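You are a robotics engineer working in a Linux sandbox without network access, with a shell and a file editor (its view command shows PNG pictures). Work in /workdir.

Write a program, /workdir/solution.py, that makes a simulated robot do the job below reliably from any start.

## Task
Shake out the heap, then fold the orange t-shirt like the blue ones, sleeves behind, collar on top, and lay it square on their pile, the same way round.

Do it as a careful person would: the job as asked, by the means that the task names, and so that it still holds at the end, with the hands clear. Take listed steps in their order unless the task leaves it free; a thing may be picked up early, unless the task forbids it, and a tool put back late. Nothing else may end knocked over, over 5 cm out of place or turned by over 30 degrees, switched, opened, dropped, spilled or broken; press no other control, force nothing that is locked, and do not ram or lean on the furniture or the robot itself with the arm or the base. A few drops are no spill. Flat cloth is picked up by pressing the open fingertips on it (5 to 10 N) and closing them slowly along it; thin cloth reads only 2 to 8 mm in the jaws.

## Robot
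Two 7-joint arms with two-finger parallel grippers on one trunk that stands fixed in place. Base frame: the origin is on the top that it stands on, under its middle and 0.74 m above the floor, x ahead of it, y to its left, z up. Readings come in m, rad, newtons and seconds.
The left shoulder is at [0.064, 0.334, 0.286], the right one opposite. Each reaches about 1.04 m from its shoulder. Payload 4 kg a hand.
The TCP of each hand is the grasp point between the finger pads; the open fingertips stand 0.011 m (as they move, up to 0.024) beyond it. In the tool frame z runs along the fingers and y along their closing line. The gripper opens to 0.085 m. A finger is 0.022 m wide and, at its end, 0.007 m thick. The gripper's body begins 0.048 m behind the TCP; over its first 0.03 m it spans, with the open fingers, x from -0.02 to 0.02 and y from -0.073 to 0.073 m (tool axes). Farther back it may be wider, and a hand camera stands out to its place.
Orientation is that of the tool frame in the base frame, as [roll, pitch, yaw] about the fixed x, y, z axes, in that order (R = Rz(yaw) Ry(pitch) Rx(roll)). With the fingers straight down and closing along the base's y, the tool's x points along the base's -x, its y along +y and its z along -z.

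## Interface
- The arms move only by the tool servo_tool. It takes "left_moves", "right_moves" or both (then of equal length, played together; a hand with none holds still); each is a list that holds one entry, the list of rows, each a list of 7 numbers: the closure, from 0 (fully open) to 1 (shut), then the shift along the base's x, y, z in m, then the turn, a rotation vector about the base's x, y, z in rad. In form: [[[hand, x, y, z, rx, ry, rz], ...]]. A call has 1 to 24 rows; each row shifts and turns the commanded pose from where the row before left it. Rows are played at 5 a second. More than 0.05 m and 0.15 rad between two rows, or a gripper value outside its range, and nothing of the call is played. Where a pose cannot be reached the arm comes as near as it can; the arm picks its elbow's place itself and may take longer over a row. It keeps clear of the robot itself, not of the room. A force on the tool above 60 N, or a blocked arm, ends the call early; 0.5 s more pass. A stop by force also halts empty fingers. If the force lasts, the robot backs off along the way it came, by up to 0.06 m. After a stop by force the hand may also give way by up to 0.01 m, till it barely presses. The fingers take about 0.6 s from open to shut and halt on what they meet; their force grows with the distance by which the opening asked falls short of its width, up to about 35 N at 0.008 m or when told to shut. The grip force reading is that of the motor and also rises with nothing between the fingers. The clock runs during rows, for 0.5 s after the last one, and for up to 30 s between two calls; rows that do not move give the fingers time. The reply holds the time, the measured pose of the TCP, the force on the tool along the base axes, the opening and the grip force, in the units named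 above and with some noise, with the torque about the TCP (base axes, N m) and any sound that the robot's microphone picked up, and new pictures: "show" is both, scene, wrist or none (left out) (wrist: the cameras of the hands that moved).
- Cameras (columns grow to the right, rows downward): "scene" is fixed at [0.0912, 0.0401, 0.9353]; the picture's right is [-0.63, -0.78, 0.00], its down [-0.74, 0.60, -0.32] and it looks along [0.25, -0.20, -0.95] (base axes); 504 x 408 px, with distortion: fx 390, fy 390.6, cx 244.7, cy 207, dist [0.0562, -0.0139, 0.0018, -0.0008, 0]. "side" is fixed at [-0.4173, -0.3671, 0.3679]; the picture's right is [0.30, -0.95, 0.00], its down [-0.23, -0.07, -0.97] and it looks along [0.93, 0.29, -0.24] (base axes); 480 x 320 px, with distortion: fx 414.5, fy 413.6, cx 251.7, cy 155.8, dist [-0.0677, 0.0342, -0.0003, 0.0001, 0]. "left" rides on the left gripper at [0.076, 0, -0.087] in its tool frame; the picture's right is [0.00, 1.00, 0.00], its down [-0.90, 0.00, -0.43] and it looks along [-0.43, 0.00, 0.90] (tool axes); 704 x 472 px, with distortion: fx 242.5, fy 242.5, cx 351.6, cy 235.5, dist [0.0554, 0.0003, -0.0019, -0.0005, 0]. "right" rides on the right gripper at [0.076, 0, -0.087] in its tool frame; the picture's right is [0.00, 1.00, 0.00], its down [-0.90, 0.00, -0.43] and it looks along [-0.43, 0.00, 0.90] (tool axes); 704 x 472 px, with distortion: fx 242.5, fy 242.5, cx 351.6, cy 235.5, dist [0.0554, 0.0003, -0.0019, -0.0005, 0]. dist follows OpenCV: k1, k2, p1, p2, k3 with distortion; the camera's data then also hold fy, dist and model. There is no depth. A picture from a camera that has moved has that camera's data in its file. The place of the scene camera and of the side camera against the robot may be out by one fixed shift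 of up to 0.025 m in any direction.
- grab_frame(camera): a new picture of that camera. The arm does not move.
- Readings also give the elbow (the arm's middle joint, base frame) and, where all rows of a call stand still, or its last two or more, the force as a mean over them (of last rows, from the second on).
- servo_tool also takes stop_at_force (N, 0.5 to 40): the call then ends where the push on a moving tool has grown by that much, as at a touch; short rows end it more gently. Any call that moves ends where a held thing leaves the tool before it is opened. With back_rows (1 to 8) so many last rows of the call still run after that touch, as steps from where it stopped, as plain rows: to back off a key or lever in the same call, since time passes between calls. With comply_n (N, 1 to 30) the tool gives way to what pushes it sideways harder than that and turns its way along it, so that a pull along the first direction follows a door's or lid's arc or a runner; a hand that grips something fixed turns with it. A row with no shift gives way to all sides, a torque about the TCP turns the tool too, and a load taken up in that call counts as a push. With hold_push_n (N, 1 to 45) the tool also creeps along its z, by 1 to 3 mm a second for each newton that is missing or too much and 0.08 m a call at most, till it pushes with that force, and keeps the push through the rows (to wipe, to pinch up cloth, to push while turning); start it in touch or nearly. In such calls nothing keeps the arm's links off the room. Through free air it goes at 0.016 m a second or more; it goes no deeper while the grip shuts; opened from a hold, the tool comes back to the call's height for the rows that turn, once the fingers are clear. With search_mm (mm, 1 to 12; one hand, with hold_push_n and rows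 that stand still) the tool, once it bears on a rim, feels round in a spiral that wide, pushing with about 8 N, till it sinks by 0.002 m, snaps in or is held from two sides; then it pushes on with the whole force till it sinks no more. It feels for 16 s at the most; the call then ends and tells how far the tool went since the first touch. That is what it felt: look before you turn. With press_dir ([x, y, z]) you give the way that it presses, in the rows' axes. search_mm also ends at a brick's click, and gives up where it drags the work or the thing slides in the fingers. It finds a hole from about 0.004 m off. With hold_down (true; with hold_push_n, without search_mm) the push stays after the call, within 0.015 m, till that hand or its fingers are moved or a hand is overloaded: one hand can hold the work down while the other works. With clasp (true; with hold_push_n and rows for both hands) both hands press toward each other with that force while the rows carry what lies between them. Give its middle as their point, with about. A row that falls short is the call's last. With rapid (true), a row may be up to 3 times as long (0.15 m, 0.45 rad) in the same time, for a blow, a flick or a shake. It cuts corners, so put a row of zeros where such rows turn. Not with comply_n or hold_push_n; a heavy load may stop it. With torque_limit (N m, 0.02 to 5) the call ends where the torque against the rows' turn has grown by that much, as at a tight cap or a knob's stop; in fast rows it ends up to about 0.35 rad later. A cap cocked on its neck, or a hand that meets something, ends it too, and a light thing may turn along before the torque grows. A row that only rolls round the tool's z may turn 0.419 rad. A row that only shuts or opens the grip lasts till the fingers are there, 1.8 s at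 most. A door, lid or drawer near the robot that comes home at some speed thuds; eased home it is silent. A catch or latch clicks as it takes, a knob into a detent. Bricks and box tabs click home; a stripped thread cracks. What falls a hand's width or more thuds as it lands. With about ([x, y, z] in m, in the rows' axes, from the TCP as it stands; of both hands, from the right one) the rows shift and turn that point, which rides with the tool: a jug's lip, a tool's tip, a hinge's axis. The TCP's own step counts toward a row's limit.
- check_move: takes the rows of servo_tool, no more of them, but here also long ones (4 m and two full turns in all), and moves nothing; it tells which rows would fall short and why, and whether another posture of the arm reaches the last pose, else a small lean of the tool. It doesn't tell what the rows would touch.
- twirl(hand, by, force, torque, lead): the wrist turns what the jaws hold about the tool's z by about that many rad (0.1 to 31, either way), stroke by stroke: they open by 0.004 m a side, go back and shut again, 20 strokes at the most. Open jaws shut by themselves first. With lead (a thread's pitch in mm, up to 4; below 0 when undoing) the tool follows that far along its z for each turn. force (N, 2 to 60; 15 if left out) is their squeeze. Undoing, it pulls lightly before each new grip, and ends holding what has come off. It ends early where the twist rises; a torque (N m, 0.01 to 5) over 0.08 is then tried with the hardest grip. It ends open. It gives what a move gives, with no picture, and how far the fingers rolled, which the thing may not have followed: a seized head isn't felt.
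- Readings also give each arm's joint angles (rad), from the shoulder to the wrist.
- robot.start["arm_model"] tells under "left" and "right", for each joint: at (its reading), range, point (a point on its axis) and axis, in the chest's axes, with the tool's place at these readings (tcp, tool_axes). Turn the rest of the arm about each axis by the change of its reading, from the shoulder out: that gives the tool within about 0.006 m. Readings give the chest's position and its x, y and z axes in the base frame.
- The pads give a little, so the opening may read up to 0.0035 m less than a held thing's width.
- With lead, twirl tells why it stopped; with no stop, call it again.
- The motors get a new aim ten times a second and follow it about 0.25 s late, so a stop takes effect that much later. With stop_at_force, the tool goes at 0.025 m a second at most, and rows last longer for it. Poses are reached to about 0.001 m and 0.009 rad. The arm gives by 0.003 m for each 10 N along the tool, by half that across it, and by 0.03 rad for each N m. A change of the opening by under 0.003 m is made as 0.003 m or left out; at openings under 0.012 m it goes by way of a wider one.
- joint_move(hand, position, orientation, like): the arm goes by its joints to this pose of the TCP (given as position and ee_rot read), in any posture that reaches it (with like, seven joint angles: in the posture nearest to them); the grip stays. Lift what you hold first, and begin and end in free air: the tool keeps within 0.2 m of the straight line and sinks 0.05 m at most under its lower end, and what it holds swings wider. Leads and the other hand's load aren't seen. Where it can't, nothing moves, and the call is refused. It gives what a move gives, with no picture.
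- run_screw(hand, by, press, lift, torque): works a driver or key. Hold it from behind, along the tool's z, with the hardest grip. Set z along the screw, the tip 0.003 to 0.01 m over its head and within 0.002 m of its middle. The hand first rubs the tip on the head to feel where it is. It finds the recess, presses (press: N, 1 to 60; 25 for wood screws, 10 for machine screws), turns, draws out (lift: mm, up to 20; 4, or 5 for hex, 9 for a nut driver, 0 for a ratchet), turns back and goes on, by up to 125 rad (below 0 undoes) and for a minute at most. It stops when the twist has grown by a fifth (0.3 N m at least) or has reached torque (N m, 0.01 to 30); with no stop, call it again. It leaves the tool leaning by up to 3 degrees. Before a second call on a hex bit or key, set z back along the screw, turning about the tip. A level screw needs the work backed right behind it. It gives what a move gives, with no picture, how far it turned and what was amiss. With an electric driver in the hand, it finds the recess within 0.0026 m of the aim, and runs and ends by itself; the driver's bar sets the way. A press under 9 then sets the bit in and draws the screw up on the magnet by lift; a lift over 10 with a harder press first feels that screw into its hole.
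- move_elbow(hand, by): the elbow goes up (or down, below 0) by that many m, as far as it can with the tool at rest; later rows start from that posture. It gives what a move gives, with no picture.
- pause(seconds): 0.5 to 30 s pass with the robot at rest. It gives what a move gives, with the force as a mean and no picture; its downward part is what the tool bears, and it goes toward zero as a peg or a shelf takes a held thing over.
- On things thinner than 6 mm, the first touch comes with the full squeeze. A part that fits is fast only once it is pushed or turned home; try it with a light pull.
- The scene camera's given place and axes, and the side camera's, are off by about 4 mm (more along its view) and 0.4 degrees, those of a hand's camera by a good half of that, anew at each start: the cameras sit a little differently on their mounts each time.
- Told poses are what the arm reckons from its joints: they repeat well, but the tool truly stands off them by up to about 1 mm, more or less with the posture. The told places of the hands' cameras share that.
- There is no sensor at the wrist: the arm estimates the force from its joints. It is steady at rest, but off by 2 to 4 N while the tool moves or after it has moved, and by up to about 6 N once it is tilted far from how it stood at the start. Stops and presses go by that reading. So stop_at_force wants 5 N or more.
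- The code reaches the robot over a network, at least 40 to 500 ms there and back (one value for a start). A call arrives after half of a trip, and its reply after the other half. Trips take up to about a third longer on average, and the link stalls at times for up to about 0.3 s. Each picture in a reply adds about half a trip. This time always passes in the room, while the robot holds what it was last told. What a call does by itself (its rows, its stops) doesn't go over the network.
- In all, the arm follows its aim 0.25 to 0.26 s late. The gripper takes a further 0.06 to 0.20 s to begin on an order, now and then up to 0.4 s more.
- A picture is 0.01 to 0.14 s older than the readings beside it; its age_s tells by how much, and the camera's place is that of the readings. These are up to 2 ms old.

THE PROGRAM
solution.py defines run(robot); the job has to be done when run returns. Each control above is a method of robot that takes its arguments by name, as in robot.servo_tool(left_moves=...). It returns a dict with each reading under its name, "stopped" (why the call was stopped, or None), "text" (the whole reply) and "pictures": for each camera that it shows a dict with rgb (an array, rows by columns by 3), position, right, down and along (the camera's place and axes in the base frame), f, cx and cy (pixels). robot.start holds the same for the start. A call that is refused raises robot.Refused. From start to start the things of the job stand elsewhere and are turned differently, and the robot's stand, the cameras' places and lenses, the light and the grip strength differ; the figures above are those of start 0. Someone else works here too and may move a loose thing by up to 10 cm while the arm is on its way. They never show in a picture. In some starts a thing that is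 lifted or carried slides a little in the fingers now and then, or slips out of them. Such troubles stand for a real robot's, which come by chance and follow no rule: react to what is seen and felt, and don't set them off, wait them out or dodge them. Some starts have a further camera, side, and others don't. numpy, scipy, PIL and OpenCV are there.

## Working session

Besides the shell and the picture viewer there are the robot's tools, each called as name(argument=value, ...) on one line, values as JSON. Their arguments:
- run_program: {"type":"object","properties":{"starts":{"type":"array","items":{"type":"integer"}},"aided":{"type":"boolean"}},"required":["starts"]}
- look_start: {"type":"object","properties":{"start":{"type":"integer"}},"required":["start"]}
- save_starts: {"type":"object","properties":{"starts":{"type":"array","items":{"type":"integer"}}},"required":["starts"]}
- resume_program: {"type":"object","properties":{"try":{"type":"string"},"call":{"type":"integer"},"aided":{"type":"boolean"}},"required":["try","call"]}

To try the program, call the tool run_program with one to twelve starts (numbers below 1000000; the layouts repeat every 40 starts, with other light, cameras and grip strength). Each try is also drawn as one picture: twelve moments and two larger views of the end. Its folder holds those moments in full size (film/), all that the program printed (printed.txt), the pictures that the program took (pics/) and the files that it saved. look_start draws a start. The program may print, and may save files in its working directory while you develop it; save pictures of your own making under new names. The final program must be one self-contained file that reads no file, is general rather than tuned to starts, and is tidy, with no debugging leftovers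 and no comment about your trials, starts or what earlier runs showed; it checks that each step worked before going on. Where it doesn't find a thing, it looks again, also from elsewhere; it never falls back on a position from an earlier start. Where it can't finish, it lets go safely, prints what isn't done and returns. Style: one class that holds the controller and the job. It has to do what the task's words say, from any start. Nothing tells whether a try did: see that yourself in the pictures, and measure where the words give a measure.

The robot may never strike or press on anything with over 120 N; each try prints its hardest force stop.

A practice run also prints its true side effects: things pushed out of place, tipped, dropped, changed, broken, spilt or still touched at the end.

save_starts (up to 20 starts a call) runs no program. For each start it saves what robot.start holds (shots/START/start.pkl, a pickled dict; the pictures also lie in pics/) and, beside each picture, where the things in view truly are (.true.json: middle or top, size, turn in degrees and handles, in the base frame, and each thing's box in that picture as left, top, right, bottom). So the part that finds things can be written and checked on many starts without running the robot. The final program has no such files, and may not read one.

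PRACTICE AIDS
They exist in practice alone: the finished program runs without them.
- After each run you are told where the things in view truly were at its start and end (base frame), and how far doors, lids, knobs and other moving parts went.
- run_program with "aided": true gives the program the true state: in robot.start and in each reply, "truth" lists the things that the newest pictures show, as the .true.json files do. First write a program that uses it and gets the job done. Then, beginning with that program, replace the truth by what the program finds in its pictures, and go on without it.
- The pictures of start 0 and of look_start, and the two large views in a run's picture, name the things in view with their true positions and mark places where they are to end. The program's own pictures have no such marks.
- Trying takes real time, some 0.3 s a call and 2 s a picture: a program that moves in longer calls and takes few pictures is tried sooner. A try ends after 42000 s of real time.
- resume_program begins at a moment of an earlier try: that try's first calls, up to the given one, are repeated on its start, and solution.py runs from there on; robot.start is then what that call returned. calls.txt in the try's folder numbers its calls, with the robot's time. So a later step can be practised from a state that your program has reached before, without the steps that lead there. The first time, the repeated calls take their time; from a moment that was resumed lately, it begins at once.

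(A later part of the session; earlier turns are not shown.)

View /workdir/v/a.png

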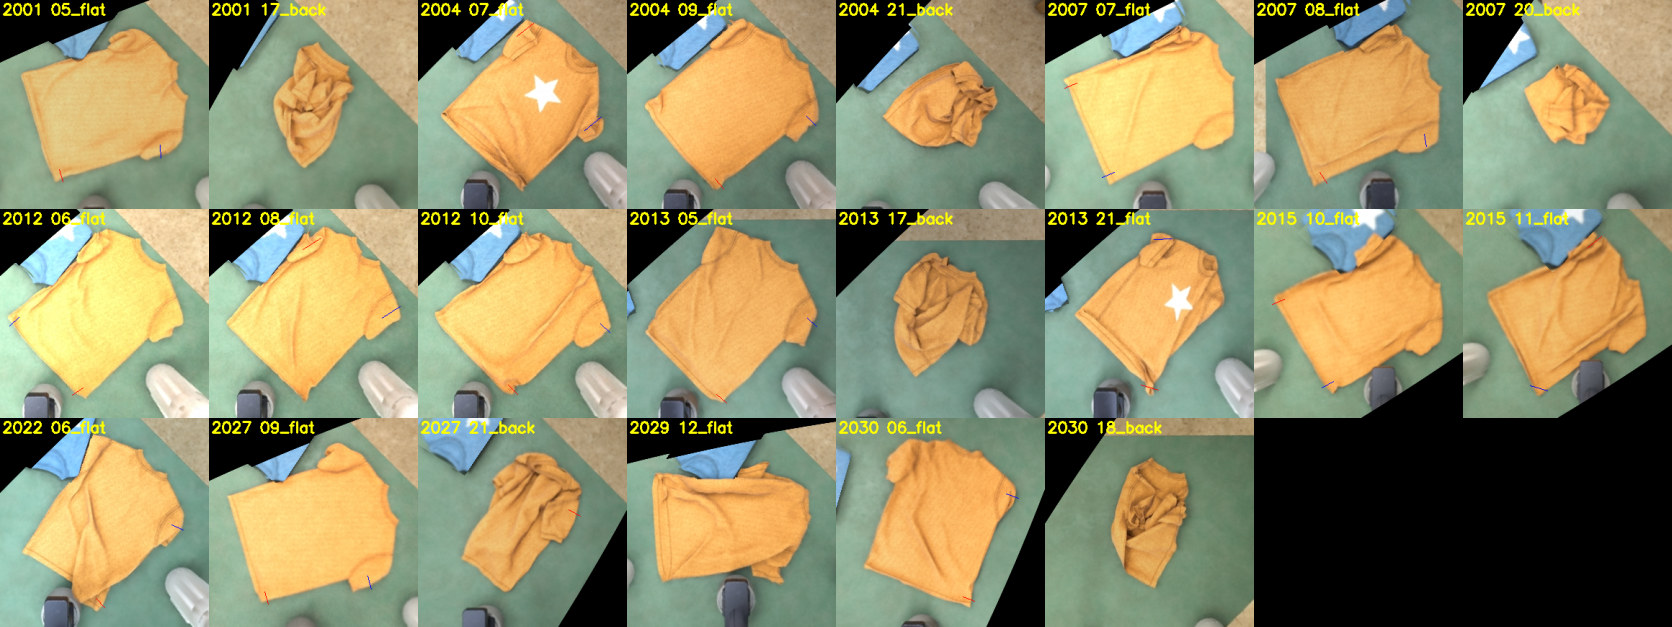

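View /workdir/v/b.png

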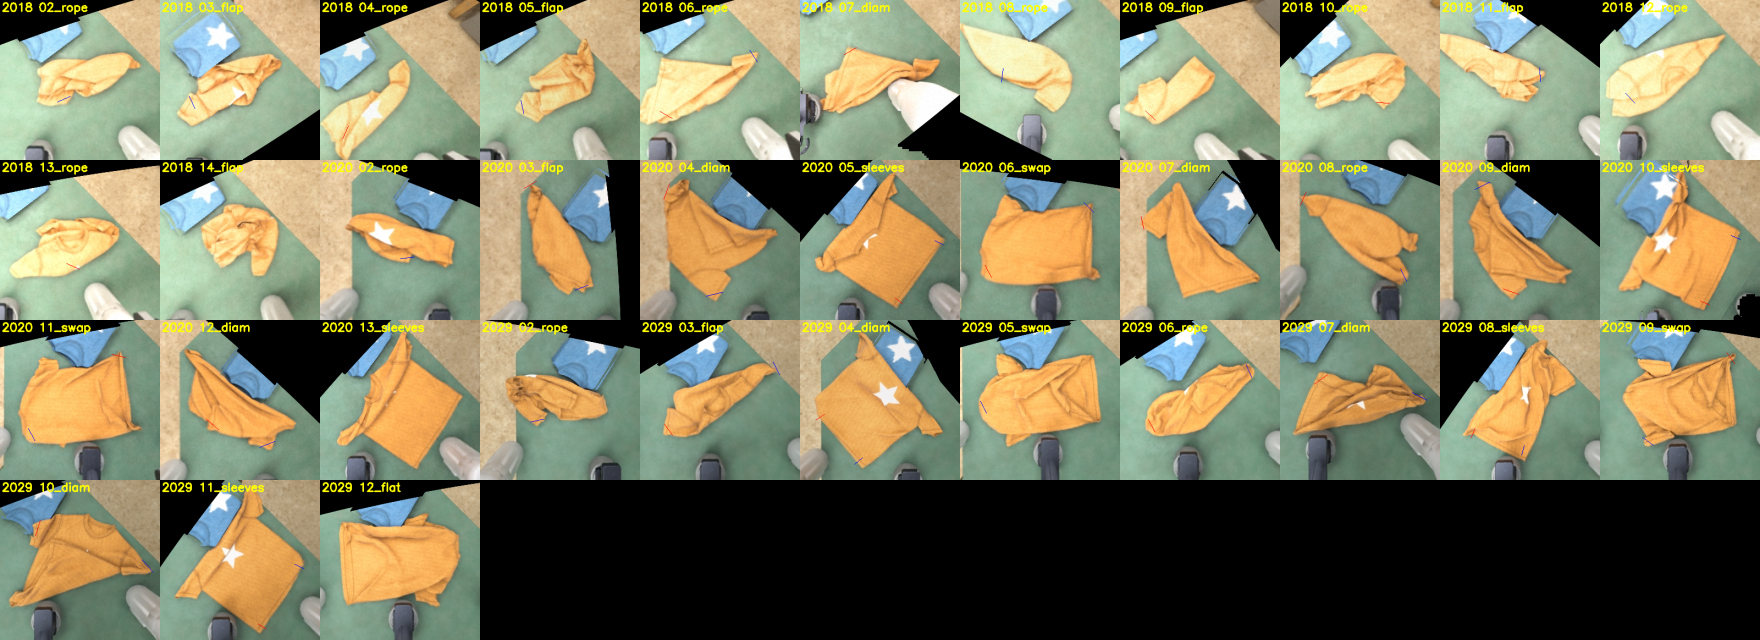

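```bash
cd /workdir; ls dev dev/p runs | head -150; wc -l dev/p/*
```

```text
dev:
base.py
base2.py
build.py
cloth.py
core.py
dbg.py
dbg009.py
ds.py
e1.py
e12.py
e13.py
e14.py
e15.py
e16.py
e2.py
e3.py
e4.py
e_a.py
ed.py
g1.py
g2.py
geo.py
h1.py
h10.py
h11.py
h12.py
h2.py
h3.py
h4.py
h5.py
h6.py
h7.py
h8.py
h9.py
heap0.npy
heap12.npy
heap3.npy
heap4.npy
heap6.npy
heap7.npy
heaps.pkl
jit.py
k1.py
k1.sh
k2.py
k3.py
kin.py
lay.pkl
looks009.pkl
looks010.pkl
looks011.pkl
mock.py
mock0.py
mont.py
p
p009
p010
p011
p012
r1.py
r2.py
r3.py
r4.py
r5.py
r6.py
r7.py
r8.py
ropes.pkl
ropes_009_010.pkl
ropes_011.pkl
sh2.py
sh3.py
sh4.py
sh5.py
sheet.py
t1.py
t2.py
t3.py
t4.py
t5.py
t9.py
v1.py
v2.py
v3.py
v4.py
v5.py
vis.py
x1.py
x2.py
x3.py
x4.py
x5.py
x6.py

dev/p:
1_head.py
2_motion.py
3_vision.py
4_plan.py
5_hand.py
6_job.py

runs:
003_start10
004_start0
004_start1
004_start13
004_start17
004_start2
004_start24
004_start3
004_start31
004_start39
004_start5
004_start7
004_start9
005_start10
005_start13
005_start17
005_start2
005_start24
005_start25
005_start30
005_start32
005_start33
005_start34
005_start5
005_start64
007_start112
007_start152
007_start192
007_start232
007_start272
007_start312
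007_start352
007_start392
007_start432
007_start472
007_start512
007_start72
008_start112
008_start152
008_start192
008_start232
008_start272
008_start312
008_start352
008_start392
008_start432
  252 dev/p/1_head.py
  281 dev/p/2_motion.py
  329 dev/p/3_vision.py
  188 dev/p/4_plan.py
  185 dev/p/5_hand.py
  309 dev/p/6_job.py
 1544 total
```

```bash
cd /workdir; cat dev/p/1_head.py dev/p/2_*.py
```

```text
"""Shake out a heaped t-shirt, fold it like the ones on the pile and lay it on them.

The heap is drawn out by its ends, then laid down by the sleeves and by the hem till it
lies flat and face down. Its sides are folded in. Hung from its shoulders, it is then
laid on the pile hem first, out to the far edge and back, so that the collar ends on top.
"""
import itertools
import re
from collections import namedtuple

import cv2
import numpy as np
from numpy.linalg import norm
from scipy import ndimage
from scipy.spatial.distance import cdist
from scipy.spatial.transform import Rotation

# The arms. Lengths are in m and angles in rad, in the base frame.
HANDS = ("left", "right")
ORDERS = (HANDS, HANDS[::-1])
OTHER = {"left": "right", "right": "left"}
SIDE = {"left": 1, "right": -1}
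SHOULDER = {hand: np.array([0.06, 0.33 * SIDE[hand], 0.2857]) for hand in HANDS}
UPPER_ARM, FOREARM, HAND = 0.4208, 0.3143, 0.3095
OPEN = 0.085
HELD = 0.0012
YAW_RANGE = 2.7
IMPOSSIBLE = 120
TIME_LIMIT = 1500

# A pose is the TCP's place, the heading of the hand camera's side, the tilt of the
# wrist from the vertical as a vector along the table, and the opening of the jaws.
XY, XYZ, Z, YAW, LEAN, GAP = slice(0, 2), slice(0, 3), 2, 3, slice(4, 6), 6
LEANS = np.array([lean for lean in itertools.product(np.arange(-7, 8) * 0.13, repeat=2)
                  if norm(lean) < 0.95])

# Balls that cover a hand: towards its camera, across the jaws, towards the wrist, radius.
HAND_BALLS = np.array([
    (0, 0, 0, 0.018), (0, 0.03, 0.05, 0.026), (0, -0.03, 0.05, 0.026), (0, 0, 0.09, 0.042),
    (0, 0, 0.14, 0.042), (0, 0, 0.2, 0.04), (0, 0, 0.255, 0.043), (0, 0, 0.31, 0.058),
    (0.078, 0, 0.095, 0.025), (0.055, 0.022, 0.165, 0.028), (0.055, -0.022, 0.165, 0.028)])
ARM_RADII = np.r_[HAND_BALLS[:, 3], 0.046, 0.05, 0.056, 0.08, 0.058, 0.054, 0.05, 0.05]
IN_HAND, IN_UPPER_ARM = slice(0, len(HAND_BALLS)), slice(-3, None)

# Balls that cover the camera post and the foot of each arm: x, y, z, radius.
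POST = np.array([(0, 0, 0.02, 0.046)]
                + [(x, 0, 0.09, 0.025) for x in np.arange(-0.09, 0.07, 0.0375)]
                + [(-0.28 * (z - 0.1), 0, z, 0.024) for z in np.arange(0.14, 0.85, 0.05)])
FEET = np.array([(*SHOULDER[hand][XY], z, radius) for hand in HANDS
                 for z, radius in ((0.04, 0.05), (0.11, 0.05), (0.18, 0.05), (0.2857, 0.065))])
STAND = np.r_[POST, FEET]
UPRIGHTS = np.array([(0, 0), SHOULDER["left"][XY], SHOULDER["right"][XY]])

# The shirt lying flat, x across it and y from the hem to the collar.
HALF_WIDTH, LENGTH, STAR = 0.157, 0.42, np.array([0.0, 0.265])
HALF_OUTLINE = [(HALF_WIDTH, 0), (HALF_WIDTH, 0.255), (0.19, 0.248), (0.225, 0.335),
                (0.125, 0.385), (0.048, LENGTH), (0.02, 0.405)]
OUTLINE = np.array(HALF_OUTLINE + [(-x, y) for x, y in HALF_OUTLINE[::-1]])
RIM = np.concatenate([np.linspace(start, end, int(norm(end - start) / 0.006), endpoint=False)
                      for start, end in zip(OUTLINE, np.roll(OUTLINE, -1, 0))])
CORNERS = np.array([(-HALF_WIDTH, 0), (HALF_WIDTH, 0)])
CUFFS = np.array([(-0.215, 0.315), (0.215, 0.315)])
FOLD_LINE = 0.091
PILE_HEIGHT = 0.042

# Pictures are redrawn as seen from above, on this grid.
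CELL = 0.002
GRID = np.stack(np.meshgrid(np.arange(-0.2, 0.8, CELL), np.arange(-0.7, 0.7, CELL),
                            indexing="ij"), -1)
UPRIGHT_DISTANCE = norm(GRID[..., None, :] - UPRIGHTS, axis=-1).min(-1)

# A place to pinch and the heading from it out of the cloth. At a tip the jaws close
# across that heading. At an edge they close along it, and only the outer finger moves.
# The leeway is how much farther in it may be pinched to spare the arm.
Spot = namedtuple("Spot", "point out at_edge gap leeway", defaults=(0.026,))
View = namedtuple("View", "rgb warmth seen table orange blue white")
Cloth = namedtuple("Cloth", "mask points outline star view")
Pile = namedtuple("Pile", "centre collar size")
Shape = namedtuple("Shape", "match face_up corners cuffs")
Flat = namedtuple("Flat", "hem ahead share")
Plan = namedtuple("Plan", "cost spots grasps choice")

# Where hands end a drag, its direction, and 1 or -1 as the first point is left or right.
Lay = namedtuple("Lay", "end drag side")
Laid = namedtuple("Laid", "hold lay")

# A way to hold the shirt and drag it down. It gives the most distance between the hands,
# the length that hangs, how far the held tips point ahead, and the sides allowed with their
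# costs. The rest is in the lay's axes, for side 1: the boxes that need free table (half
# width, front, rear, weight), and the pairs of points to be pinched later. These are tips
# unless the way out of their edge is given. If handed, the first is the left hand's.
Hold = namedtuple("Hold", "span drop splay sides boxes pairs")
Pair = namedtuple("Pair", "first second out handed", defaults=(None, False))
BY_ONE_TIP = Hold(
    0.0, 0.46, 1.57, sides=((1, 0),),
    boxes=((0.05, -0.05, -0.3, 0.1), (0.05, -0.33, -0.47, 0.3)),
    pairs=(Pair((0, 0), (0, -0.44)), Pair((0.04, 0), (0.04, -0.35)),
           Pair((-0.04, 0), (-0.04, -0.35))))
BY_A_FLAP = BY_ONE_TIP._replace(drop=0.45)
ROPES = (BY_ONE_TIP, BY_A_FLAP)
BY_THE_ENDS = Hold(
    0.5, 0.27, 0.0, sides=((1, 0), (-1, 0)),
    boxes=((0.235, 0.01, -0.1, 0.03), (0.13, -0.14, -0.29, 0.05)),
    pairs=(Pair((-0.22, -0.02), (0.1, -0.27)), Pair((-0.1, -0.27), (0.22, -0.02))))
BY_THE_SLEEVES = Hold(
    0.44, 0.3, 0.0, sides=((1, 0), (-1, 4)),
    boxes=((0.21, 0.01, -0.04, 0.02), (0.15, -0.08, -0.22, 0.03), (0.16, -0.27, -0.32, 0.2)),
    pairs=(Pair((-0.135, -0.27), (0.135, -0.27), (0, -1), True),))
BY_THE_HEM = Hold(
    0.305, 0.4, 0.8, sides=((-1, 0),),
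    boxes=((0.1, 0.02, -0.37, 0.3), (0.155, 0.02, -0.33, 0.06), (0.21, -0.25, -0.32, 0.02),
           (0.05, -0.395, -0.395, 0.3)),
    pairs=(Pair((0.13, 0), (0.175, -0.28), (1, 0)), Pair((-0.13, 0), (-0.175, -0.28), (-1, 0)),
           Pair((-0.072, -0.352), (0.072, -0.352), (0, -1), True)))
TO_CHANGE_HANDS = Hold(
    0.305, 0.4, 0.8, sides=((1, 2), (-1, 0)),
    boxes=((0.15, 0.02, -0.08, 0.2), (0.15, -0.12, -0.3, 0.02), (0.05, -0.38, -0.38, 0.02)),
    pairs=(Pair((-0.135, 0), (0.135, 0), (0, 1), True),))
BY_THE_SHOULDERS = Hold(
    0.15, 0.41, None, sides=((1, 0),),
    boxes=((0.1, 0.04, -0.38, 0.3), (0.15, 0, -0.38, 0.03)),
    pairs=(Pair((0.12, -0.06), (0.12, -0.36), (1, 0)), Pair((-0.12, -0.06), (-0.12, -0.36), (-1, 0)),
           Pair((-0.072, 0), (0.072, 0), (0, 1), True)))


class Setback(Exception):
    """A step did not have the effect that the next one needs."""


def wrap(angle):
    return (angle + np.pi) % (2 * np.pi) - np.pi


def unit(vector):
    return vector / np.maximum(norm(vector, axis=-1, keepdims=True), 1e-9)


def heading(vector):
    return np.arctan2(vector[..., 1], vector[..., 0])


def bearing(line):
    """The heading of a line from the right hand to the left, with no jump unless they cross."""
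    return np.pi / 2 + wrap(heading(line) - np.pi / 2)


def towards(angle):
    return np.stack([np.cos(angle), np.sin(angle)], -1)


def left_of(vector):
    return np.stack([-vector[..., 1], vector[..., 0]], -1)


def place(origin, ahead, points):
    """Base coordinates of points given as (to the right, ahead) from an origin."""
    points = np.asarray(points, float)
    return origin + points[..., 1:] * ahead - points[..., :1] * left_of(ahead)


def local(origin, ahead, points):
    """The inverse of place."""
    offset = points - origin
    return np.stack([-(offset * left_of(ahead)).sum(-1), (offset * ahead).sum(-1)], -1)


def excess(amount, scale):
    """A penalty for the part of an amount that lies above zero."""
    return (np.maximum(amount, 0) / scale) ** 2


def tangle(left, right):
    """A penalty for arms that come close, seen from above, with hands at these places."""
    shares = np.array([[0.4], [0.6], [0.8], [1]])
    left, right = (SHOULDER[hand][XY] + shares * (at[..., None, :] - SHOULDER[hand][XY])
                   for hand, at in zip(HANDS, (left, right)))
    return excess(0.125 - norm(left[..., None, :] - right[..., None, :, :], axis=-1)
                  .min((-1, -2)), 0.02)


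def lookup(image, points):
    """The values of an image on the grid at places on the table."""
    index = np.rint((points - GRID[0, 0]) / CELL).astype(int)
    index = np.clip(index, 0, np.array(GRID.shape[:2]) - 1)
    return image[index[..., 0], index[..., 1]]


def disc(radius):
    return cv2.getStructuringElement(cv2.MORPH_ELLIPSE, (2 * round(radius / CELL) + 1,) * 2)


def grown(mask, radius):
    return cv2.dilate(mask.astype(np.uint8), disc(radius)) > 0


def despeckled(mask, radius):
    return cv2.morphologyEx(mask.astype(np.uint8), cv2.MORPH_OPEN, disc(radius)) > 0


def largest(mask):
    labels, count = ndimage.label(mask)
    return labels == 1 + np.argmax(np.bincount(labels.ravel())[1:]) if count else mask


def hull(mask):
    filled = np.zeros(mask.shape, np.uint8)
    if mask.any():
        cv2.fillConvexPoly(filled, cv2.convexHull(cv2.findNonZero(mask.astype(np.uint8))), 1)
    return filled > 0


def area(mask):
    return np.count_nonzero(mask) * CELL ** 2


def pose(xy, z, yaw=0.0, lean=(0, 0), gap=OPEN):
    return np.r_[xy, z, yaw, lean, gap]


def moved(start, xy=None, z=None, yaw=None, lean=None, gap=None):
    """A copy of a pose, or of many, with some parts replaced."""
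    result = np.array(start, float)
    for part, value in ((XY, xy), (Z, z), (YAW, yaw), (LEAN, lean), (GAP, gap)):
        if value is not None:
            result[..., part] = value
    return result


def rotation(poses):
    yaw, lean = poses[..., YAW, None], poses[..., LEAN]
    tilt = Rotation.from_rotvec(np.concatenate([left_of(lean), 0 * yaw], -1))
    return tilt * Rotation.from_rotvec(yaw * [0, 0, 1]) * Rotation.from_rotvec([np.pi, 0, 0])


def fingertip(gap):
    """How far the fingertips stand beyond the TCP at an opening."""
    return np.sqrt(0.057 ** 2 - (gap / 2 - 0.006) ** 2) - 0.0327


def subdivided(starts, ways, step, turn):
    """Poses from the starts through the ways, no more than a step and a turn apart."""
    full = {hand: np.vstack([starts[hand], way]) for hand, way in ways.items()}
    counts = 0
    for way in full.values():
        change = np.diff(way, axis=0)
        tilt = norm(change[:, LEAN], axis=1)
        swing = np.hypot(abs(change[:, YAW]) + 0.45 * tilt, tilt)
        counts = np.maximum(counts, np.maximum(norm(change[:, XYZ], axis=1) / step, swing / turn))
    times = np.concatenate([index + np.linspace(0, 1, int(count) + 2)[1:]
                            for index, count in enumerate(counts)])
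    return {hand: np.stack([np.interp(times, np.arange(len(way)), column) for column in way.T], 1)
            for hand, way in full.items()}


class ShirtFolder:
    """Drives both arms through the job."""

    def __init__(self, robot):
        self.robot = robot
        self.reading = robot.start
        self.at = {hand: self.measured(hand) for hand in HANDS}
        self.tint = {}
        self.edge_distance = np.ones(GRID.shape[:2])
        self.ease = None
        self.pile = None
        self.places = {}
        self.shapes = self.folded_shapes()
        self.centre = None
        self.lays = []
        self.last = None
        self.setbacks = 0
        self.random = np.random.default_rng(0)

    # The model of the arms

    @staticmethod
    def limbs(hand, poses):
        """The centres of the balls that cover an arm with its elbow up."""
        lean, yaw = poses[..., LEAN], poses[..., YAW]
        tilt = norm(lean, axis=-1, keepdims=True)
        up = np.concatenate([lean * np.sinc(tilt / np.pi), np.cos(tilt)], -1)
        out = np.stack([np.cos(yaw), np.sin(yaw), 0 * yaw], -1)
        out -= (out * up).sum(-1, keepdims=True) / (1 + up[..., 2:]) * (up + [0, 0, 1])
        axes = np.stack([out, np.cross(up, out), up], -2)
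        wrist = poses[..., XYZ] + HAND * up
        reach = norm(wrist - SHOULDER[hand], axis=-1, keepdims=True)
        ray = (wrist - SHOULDER[hand]) / reach
        along = np.minimum((UPPER_ARM ** 2 - FOREARM ** 2 + reach ** 2) / (2 * reach), UPPER_ARM)
        elbow = (SHOULDER[hand] + ray * along
                 + unit([0, 0, 1] - ray * ray[..., 2:]) * np.sqrt(UPPER_ARM ** 2 - along ** 2))
        arm = ([wrist + (elbow - wrist) * share for share in (0.25, 0.5, 0.75, 1)]
               + [elbow + (SHOULDER[hand] - elbow) * share for share in (0.2, 0.4, 0.6, 0.8)])
        return np.concatenate([poses[..., None, XYZ] + HAND_BALLS[:, :3] @ axes,
                               np.stack(arm, -2)], -2)

    def strain(self, hand, poses):
        """How near each pose brings an arm to its limits, the stand or the room around."""
        balls = self.limbs(hand, poses)
        tip, wrist, elbow = balls[:, 0], balls[:, 7], balls[:, -5]
        reach = norm(wrist - SHOULDER[hand], axis=1)
        bend = np.arccos(np.clip((unit(wrist - elbow) * unit(tip - wrist)).sum(1), -1, 1))
        arm = wrist[:, XY] - SHOULDER[hand][XY]
        forearm = (wrist - elbow)[:, XY] - poses[:, LEAN] * (wrist - elbow)[:, Z, None]
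        twist = poses[:, YAW] - heading(arm) - wrap(heading(forearm) - heading(arm))
        gaps = (cdist(balls.reshape(-1, 3), STAND[:, :3]).reshape(len(poses), -1, len(STAND))
                - ARM_RADII[:, None] - STAND[:, 3])
        own = (norm(balls[:, :4, None] - balls[:, None, IN_UPPER_ARM], axis=-1)
               - ARM_RADII[:4, None] - ARM_RADII[IN_UPPER_ARM])
        gap = np.min([gaps[:, IN_HAND].min((1, 2)), gaps[:, :, :len(POST)].min((1, 2)),
                      own.min((1, 2)), (balls[:, 3:, 2] - ARM_RADII[3:]).min(1)], 0)
        in_plan = balls[:, IN_HAND, XY]
        astray = ARM_RADII[IN_HAND] + np.minimum(
            -lookup(self.edge_distance, in_plan) - 0.035,
            norm(in_plan - SHOULDER[hand][XY], axis=-1) - 0.46)
        return (excess(0.265 - reach, 0.006) + excess(reach - 0.7, 0.008)
                + excess(bend - 1.9, 0.04) + excess(abs(twist) - YAW_RANGE, 0.1)
                + excess(0.17 - norm(arm, axis=1), 0.02) + excess(abs(heading(arm)) - 1.7, 0.1)
                + excess(0.028 - gap, 0.007) + excess(0.012 - gap, 0.0007)
                + excess(astray.max(1), 0.007))

    def crowding(self, left, right):
        """How near the arms come to each other, for each pair of their poses."""
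        distances = cdist(self.limbs("left", left).reshape(-1, 3),
                          self.limbs("right", right).reshape(-1, 3))
        gap = (distances.reshape(len(left), len(ARM_RADII), len(right), -1)
               - ARM_RADII[:, None, None] - ARM_RADII).min((1, 3))
        crossing = np.minimum(tangle(left[:, None, XY], right[:, XY]), 12)
        return excess(0.035 - gap, 0.008) + excess(0.012 - gap, 0.0007) + crossing

    def ease_map(self, hand):
        """The least strain of a hand over the table, coarsely, at three heights."""
        places = GRID[::10, ::10].reshape(-1, 2)
        outward = unit(places - SHOULDER[hand][XY])
        poses = np.zeros((len(places), 7))
        maps = []
        for z in (0.03, 0.22, 0.42):
            costs = [3 * tilt ** 2 + self.strain(hand, moved(
                poses, places, z, heading(outward) + turn, outward * tilt))
                for tilt in np.arange(-0.8, 0.7, 0.16) for turn in (-1.5, 1.5)]
            coarse = np.minimum(np.min(costs, 0), 30).reshape(GRID[::10, ::10].shape[:2])
            maps.append(ndimage.map_coordinates(
                coarse, np.indices(GRID.shape[:2]) / 10, order=1, mode="nearest"))
        return maps

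    # Moving

    def measured(self, hand):
        place_now = np.array(self.reading[hand + "_position"], float)
        turn = Rotation.from_euler("xyz", self.reading[hand + "_ee_rot"])
        up = -turn.apply([0, 0, 1])
        lean = unit(up[XY]) * np.arccos(np.clip(up[Z], -1, 1))
        yaw = heading((Rotation.from_rotvec(np.r_[-left_of(lean), 0]) * turn).apply([1, 0, 0]))
        rough = (heading(place_now + HAND * up - SHOULDER[hand])
                 - SIDE[hand] * self.reading[hand + "_joint angles"][6])
        gap = 0.0 if self.reading[hand + "_grip_width"] < 0.012 else OPEN
        return pose(place_now[XY], place_now[Z], rough + wrap(yaw - rough), lean, gap)

    def holds(self, hand):
        return self.at[hand][GAP] == 0 and self.reading[hand + "_grip_width"] > HELD

    def route(self, ways, start=None, fixed_end=False):
        """Lean the hands along their ways so that the arms reach and keep clear.

        The leans given in the ways are wishes. Returns the cost and the new ways.
        """
        start = start or self.at
        ways = subdivided(start, ways, 0.14, 0.8)
        count = len(next(iter(ways.values())))
        options, costs = {}, {}
        for hand in HANDS:
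            options[hand], costs[hand] = [start[hand][None]], [np.zeros(1)]
            for index in range(count):
                wish = ways[hand][index] if hand in ways else start[hand]
                if hand not in ways or (fixed_end and index == count - 1):
                    poses = wish[None]
                else:
                    poses = moved(np.tile(wish, (len(LEANS), 1)), lean=LEANS + wish[LEAN])
                cost = self.strain(hand, poses) + 3 * ((poses - wish) ** 2).sum(1)
                best = np.argsort(cost)[:14]
                options[hand].append(poses[best])
                costs[hand].append(cost[best])
        total, links = np.zeros(1), []
        for index in range(1, count + 1):
            left, right = (8 * cdist(options[hand][index][:, LEAN],
                                     options[hand][index - 1][:, LEAN]) ** 2 for hand in HANDS)
            steps = left[:, None, :, None] + right[None, :, None, :]
            steps = steps.reshape(-1, len(total)) + total
            here = (self.crowding(options["left"][index], options["right"][index])
                    + costs["left"][index][:, None] + costs["right"][index])
            links.append(steps.argmin(1))
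            total = steps.min(1) + here.ravel()
        state, chosen = total.argmin(), {hand: [] for hand in HANDS}
        for index in range(count, 0, -1):
            for hand, pick in zip(HANDS, divmod(state, len(options["right"][index]))):
                chosen[hand].insert(0, options[hand][index][pick])
            state = links[index - 1][state]
        return total.min() / np.sqrt(count), {hand: np.array(chosen[hand]) for hand in ways}

    def play(self, ways, step=0.047, **options):
        """Move hands through lists of poses. Returns why they did not arrive, if so.

        A call ends at a row that falls short; the rest is played from where the hands are.
        """
        if step > 0.05:
            options["rapid"] = True
        patience, left_over = 5, True
        while left_over:
            ways = subdivided(self.at, ways, step, 0.42 if step > 0.05 else 0.14)
            moves = {}
            for hand, way in ways.items():
                part = np.vstack([self.at[hand], way[:24]])
                turns = (rotation(part[1:]) * rotation(part[:-1]).inv()).as_rotvec()
                rows = np.c_[np.clip(1 - part[1:, GAP] / OPEN, 0, 1),
                             np.diff(part[:, XYZ], axis=0), turns]
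                moves[hand + "_moves"] = [rows.tolist()]
            self.reading = self.robot.servo_tool(**moves, **options)
            short = re.search(r"out of reach.*?row (\d+)", self.reading["text"])
            done = int(short[1]) if short else len(rows)
            aims = {hand: way[done - 1] for hand, way in ways.items()}
            self.at.update(aims)
            self.take_stock(bool(short or self.reading["stopped"]))
            if self.reading["stopped"]:
                return self.reading["stopped"]
            ways = {hand: way[done:] for hand, way in ways.items()}
            left_over = len(next(iter(ways.values())))
            if short:
                patience -= 1
                miss = max(norm(self.at[hand][XYZ] - aims[hand][XYZ]) for hand in ways)
                if not patience or miss > (0.04 if left_over else 0.012):
                    return "an arm cannot go that way"
                self.raise_elbows()
        return None

    def take_stock(self, cut_short=False):
        """Adopt the measured poses, except where the commanded one is only loaded."""
        for hand, aim in self.at.items():
            now = self.measured(hand)
            loaded = aim[GAP] == 0 or aim[Z] < 0.075
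            if cut_short or not loaded or norm(now[XYZ] - aim[XYZ]) > 0.009:
                self.at[hand] = moved(now, gap=aim[GAP])

    def move(self, ways, **options):
        """Play ways that have to run to their end and must not lose what is held."""
        holding = [hand for hand in ways if self.holds(hand) and ways[hand][-1][GAP] == 0]
        stopped = self.play(ways, **options)
        if stopped:
            raise Setback(stopped)
        if not all(self.holds(hand) for hand in holding):
            raise Setback("the shirt slipped from the fingers")

    def arc(self, hand, goal, turning, tuck, height, leader):
        """A way round the shoulder, drawn in to `tuck`, after the leader's if there is one."""
        ends = np.array([self.at[hand], goal])
        arms = ends[:, XY] - SHOULDER[hand][XY]
        shares = np.linspace(0, 1, 7)
        if leader:
            shares = np.clip(np.linspace(0, 1.6, 10) - 0.6 * (hand != leader), 0, 1)
        radii = np.interp(shares, (0, 1), norm(arms, axis=1))
        radii -= np.maximum(radii - tuck, 0) * np.interp(shares, (0, 0.3, 0.7, 1), (0, 1, 1, 0))
        angles = np.interp(shares, (0, 1), heading(arms))
        way = ends[0] + shares[:, None] * (goal - ends[0])
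        return np.vstack([moved(
            way, SHOULDER[hand][XY] + radii[:, None] * towards(angles), np.maximum(way[:, Z], height),
            angles + np.interp(shares, turning, ends[:, YAW] - heading(arms)), gap=goal[GAP]), goal])

    def hazard(self, ways):
        """How near the arms come to each other on their ways if one lags a little."""
        ways = subdivided(self.at, ways, 0.045, 0.3)
        count = len(next(iter(ways.values())))
        left, right = (ways.get(hand, np.tile(self.at[hand], (count, 1))) for hand in HANDS)
        return np.tril(np.triu(self.crowding(left, right), -2), 2).max()

    def travel(self, goals, fixed_end=True):
        """Bring empty hands to poses by the least strained of some arcs, or by the next best."""
        arcs = list(itertools.product(((0, 1), (0, 0.4), (0.6, 1)), (1.0, 0.33), (0.17, 0.33),
                                      (None, *goals) if len(goals) == 2 else (None,)))
        for _ in range(3):
            self.raise_elbows()
            plans = []
            for arc in arcs:
                cost, ways = self.route({hand: self.arc(hand, goal, *arc)
                                         for hand, goal in goals.items()}, fixed_end=fixed_end)
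                plans.append((cost + self.hazard(ways) + 0.1 * len(plans), arc, ways))
                if min(plan[0] for plan in plans) < 2 + 0.5 * len(plans):
                    break
            _, arc, ways = min(plans, key=lambda plan: plan[0])
            stopped = self.play(ways, step=0.11)
            if not stopped:
                return
            arcs.remove(arc)
        raise Setback(stopped)

    def raise_elbows(self):
        """Undo the drift of the elbows from their upright planes, with the hands at rest.

        An upper arm that has rolled far would flip over, so it is unwound instead.
        """
        for hand in HANDS:
            if norm(self.limbs(hand, self.at[hand])[-5] - self.reading[hand + "_elbow"]) < 0.06:
                continue
            if abs(self.reading[hand + "_joint angles"][2]) < 1.2:
                try:
                    self.reading = self.robot.move_elbow(hand=hand, by=0.2)
                except self.robot.Refused:
                    continue
                self.take_stock()
            elif self.at[hand][Z] > 0.15 and not all(map(self.holds, HANDS)):
                self.square_arm(hand)

    def square_arm(self, hand):
        """Unwind the joints of an arm, in free air, to the posture that the model assumes."""
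        if abs(self.reading[hand + "_joint angles"][2]) < 0.3:
            return
        here = self.at[hand]
        balls = self.limbs(hand, here) - SHOULDER[hand]
        arm = heading(balls[7])
        here = moved(here, yaw=np.clip(here[YAW], arm - 2.8, arm + 2.8))
        upper, fore, tool = (np.arctan2(link[XY] @ towards(arm), link[Z]) for link in
                             (balls[-5], balls[7] - balls[-5], balls[0] - balls[7]))
        like = [-SIDE[hand] * arm, upper, 0, wrap(fore - upper), 0, wrap(tool - fore),
                SIDE[hand] * (arm - here[YAW])]
        try:
            self.reading = self.robot.joint_move(
                hand=hand, position=here[XYZ].tolist(), like=[float(q) for q in like],
                orientation=rotation(here).as_euler("xyz").tolist())
        except self.robot.Refused:
            return
        self.take_stock()

    @staticmethod
    def parked(hand):
        return pose((0.36, 0.5 * SIDE[hand]), 0.33)
```

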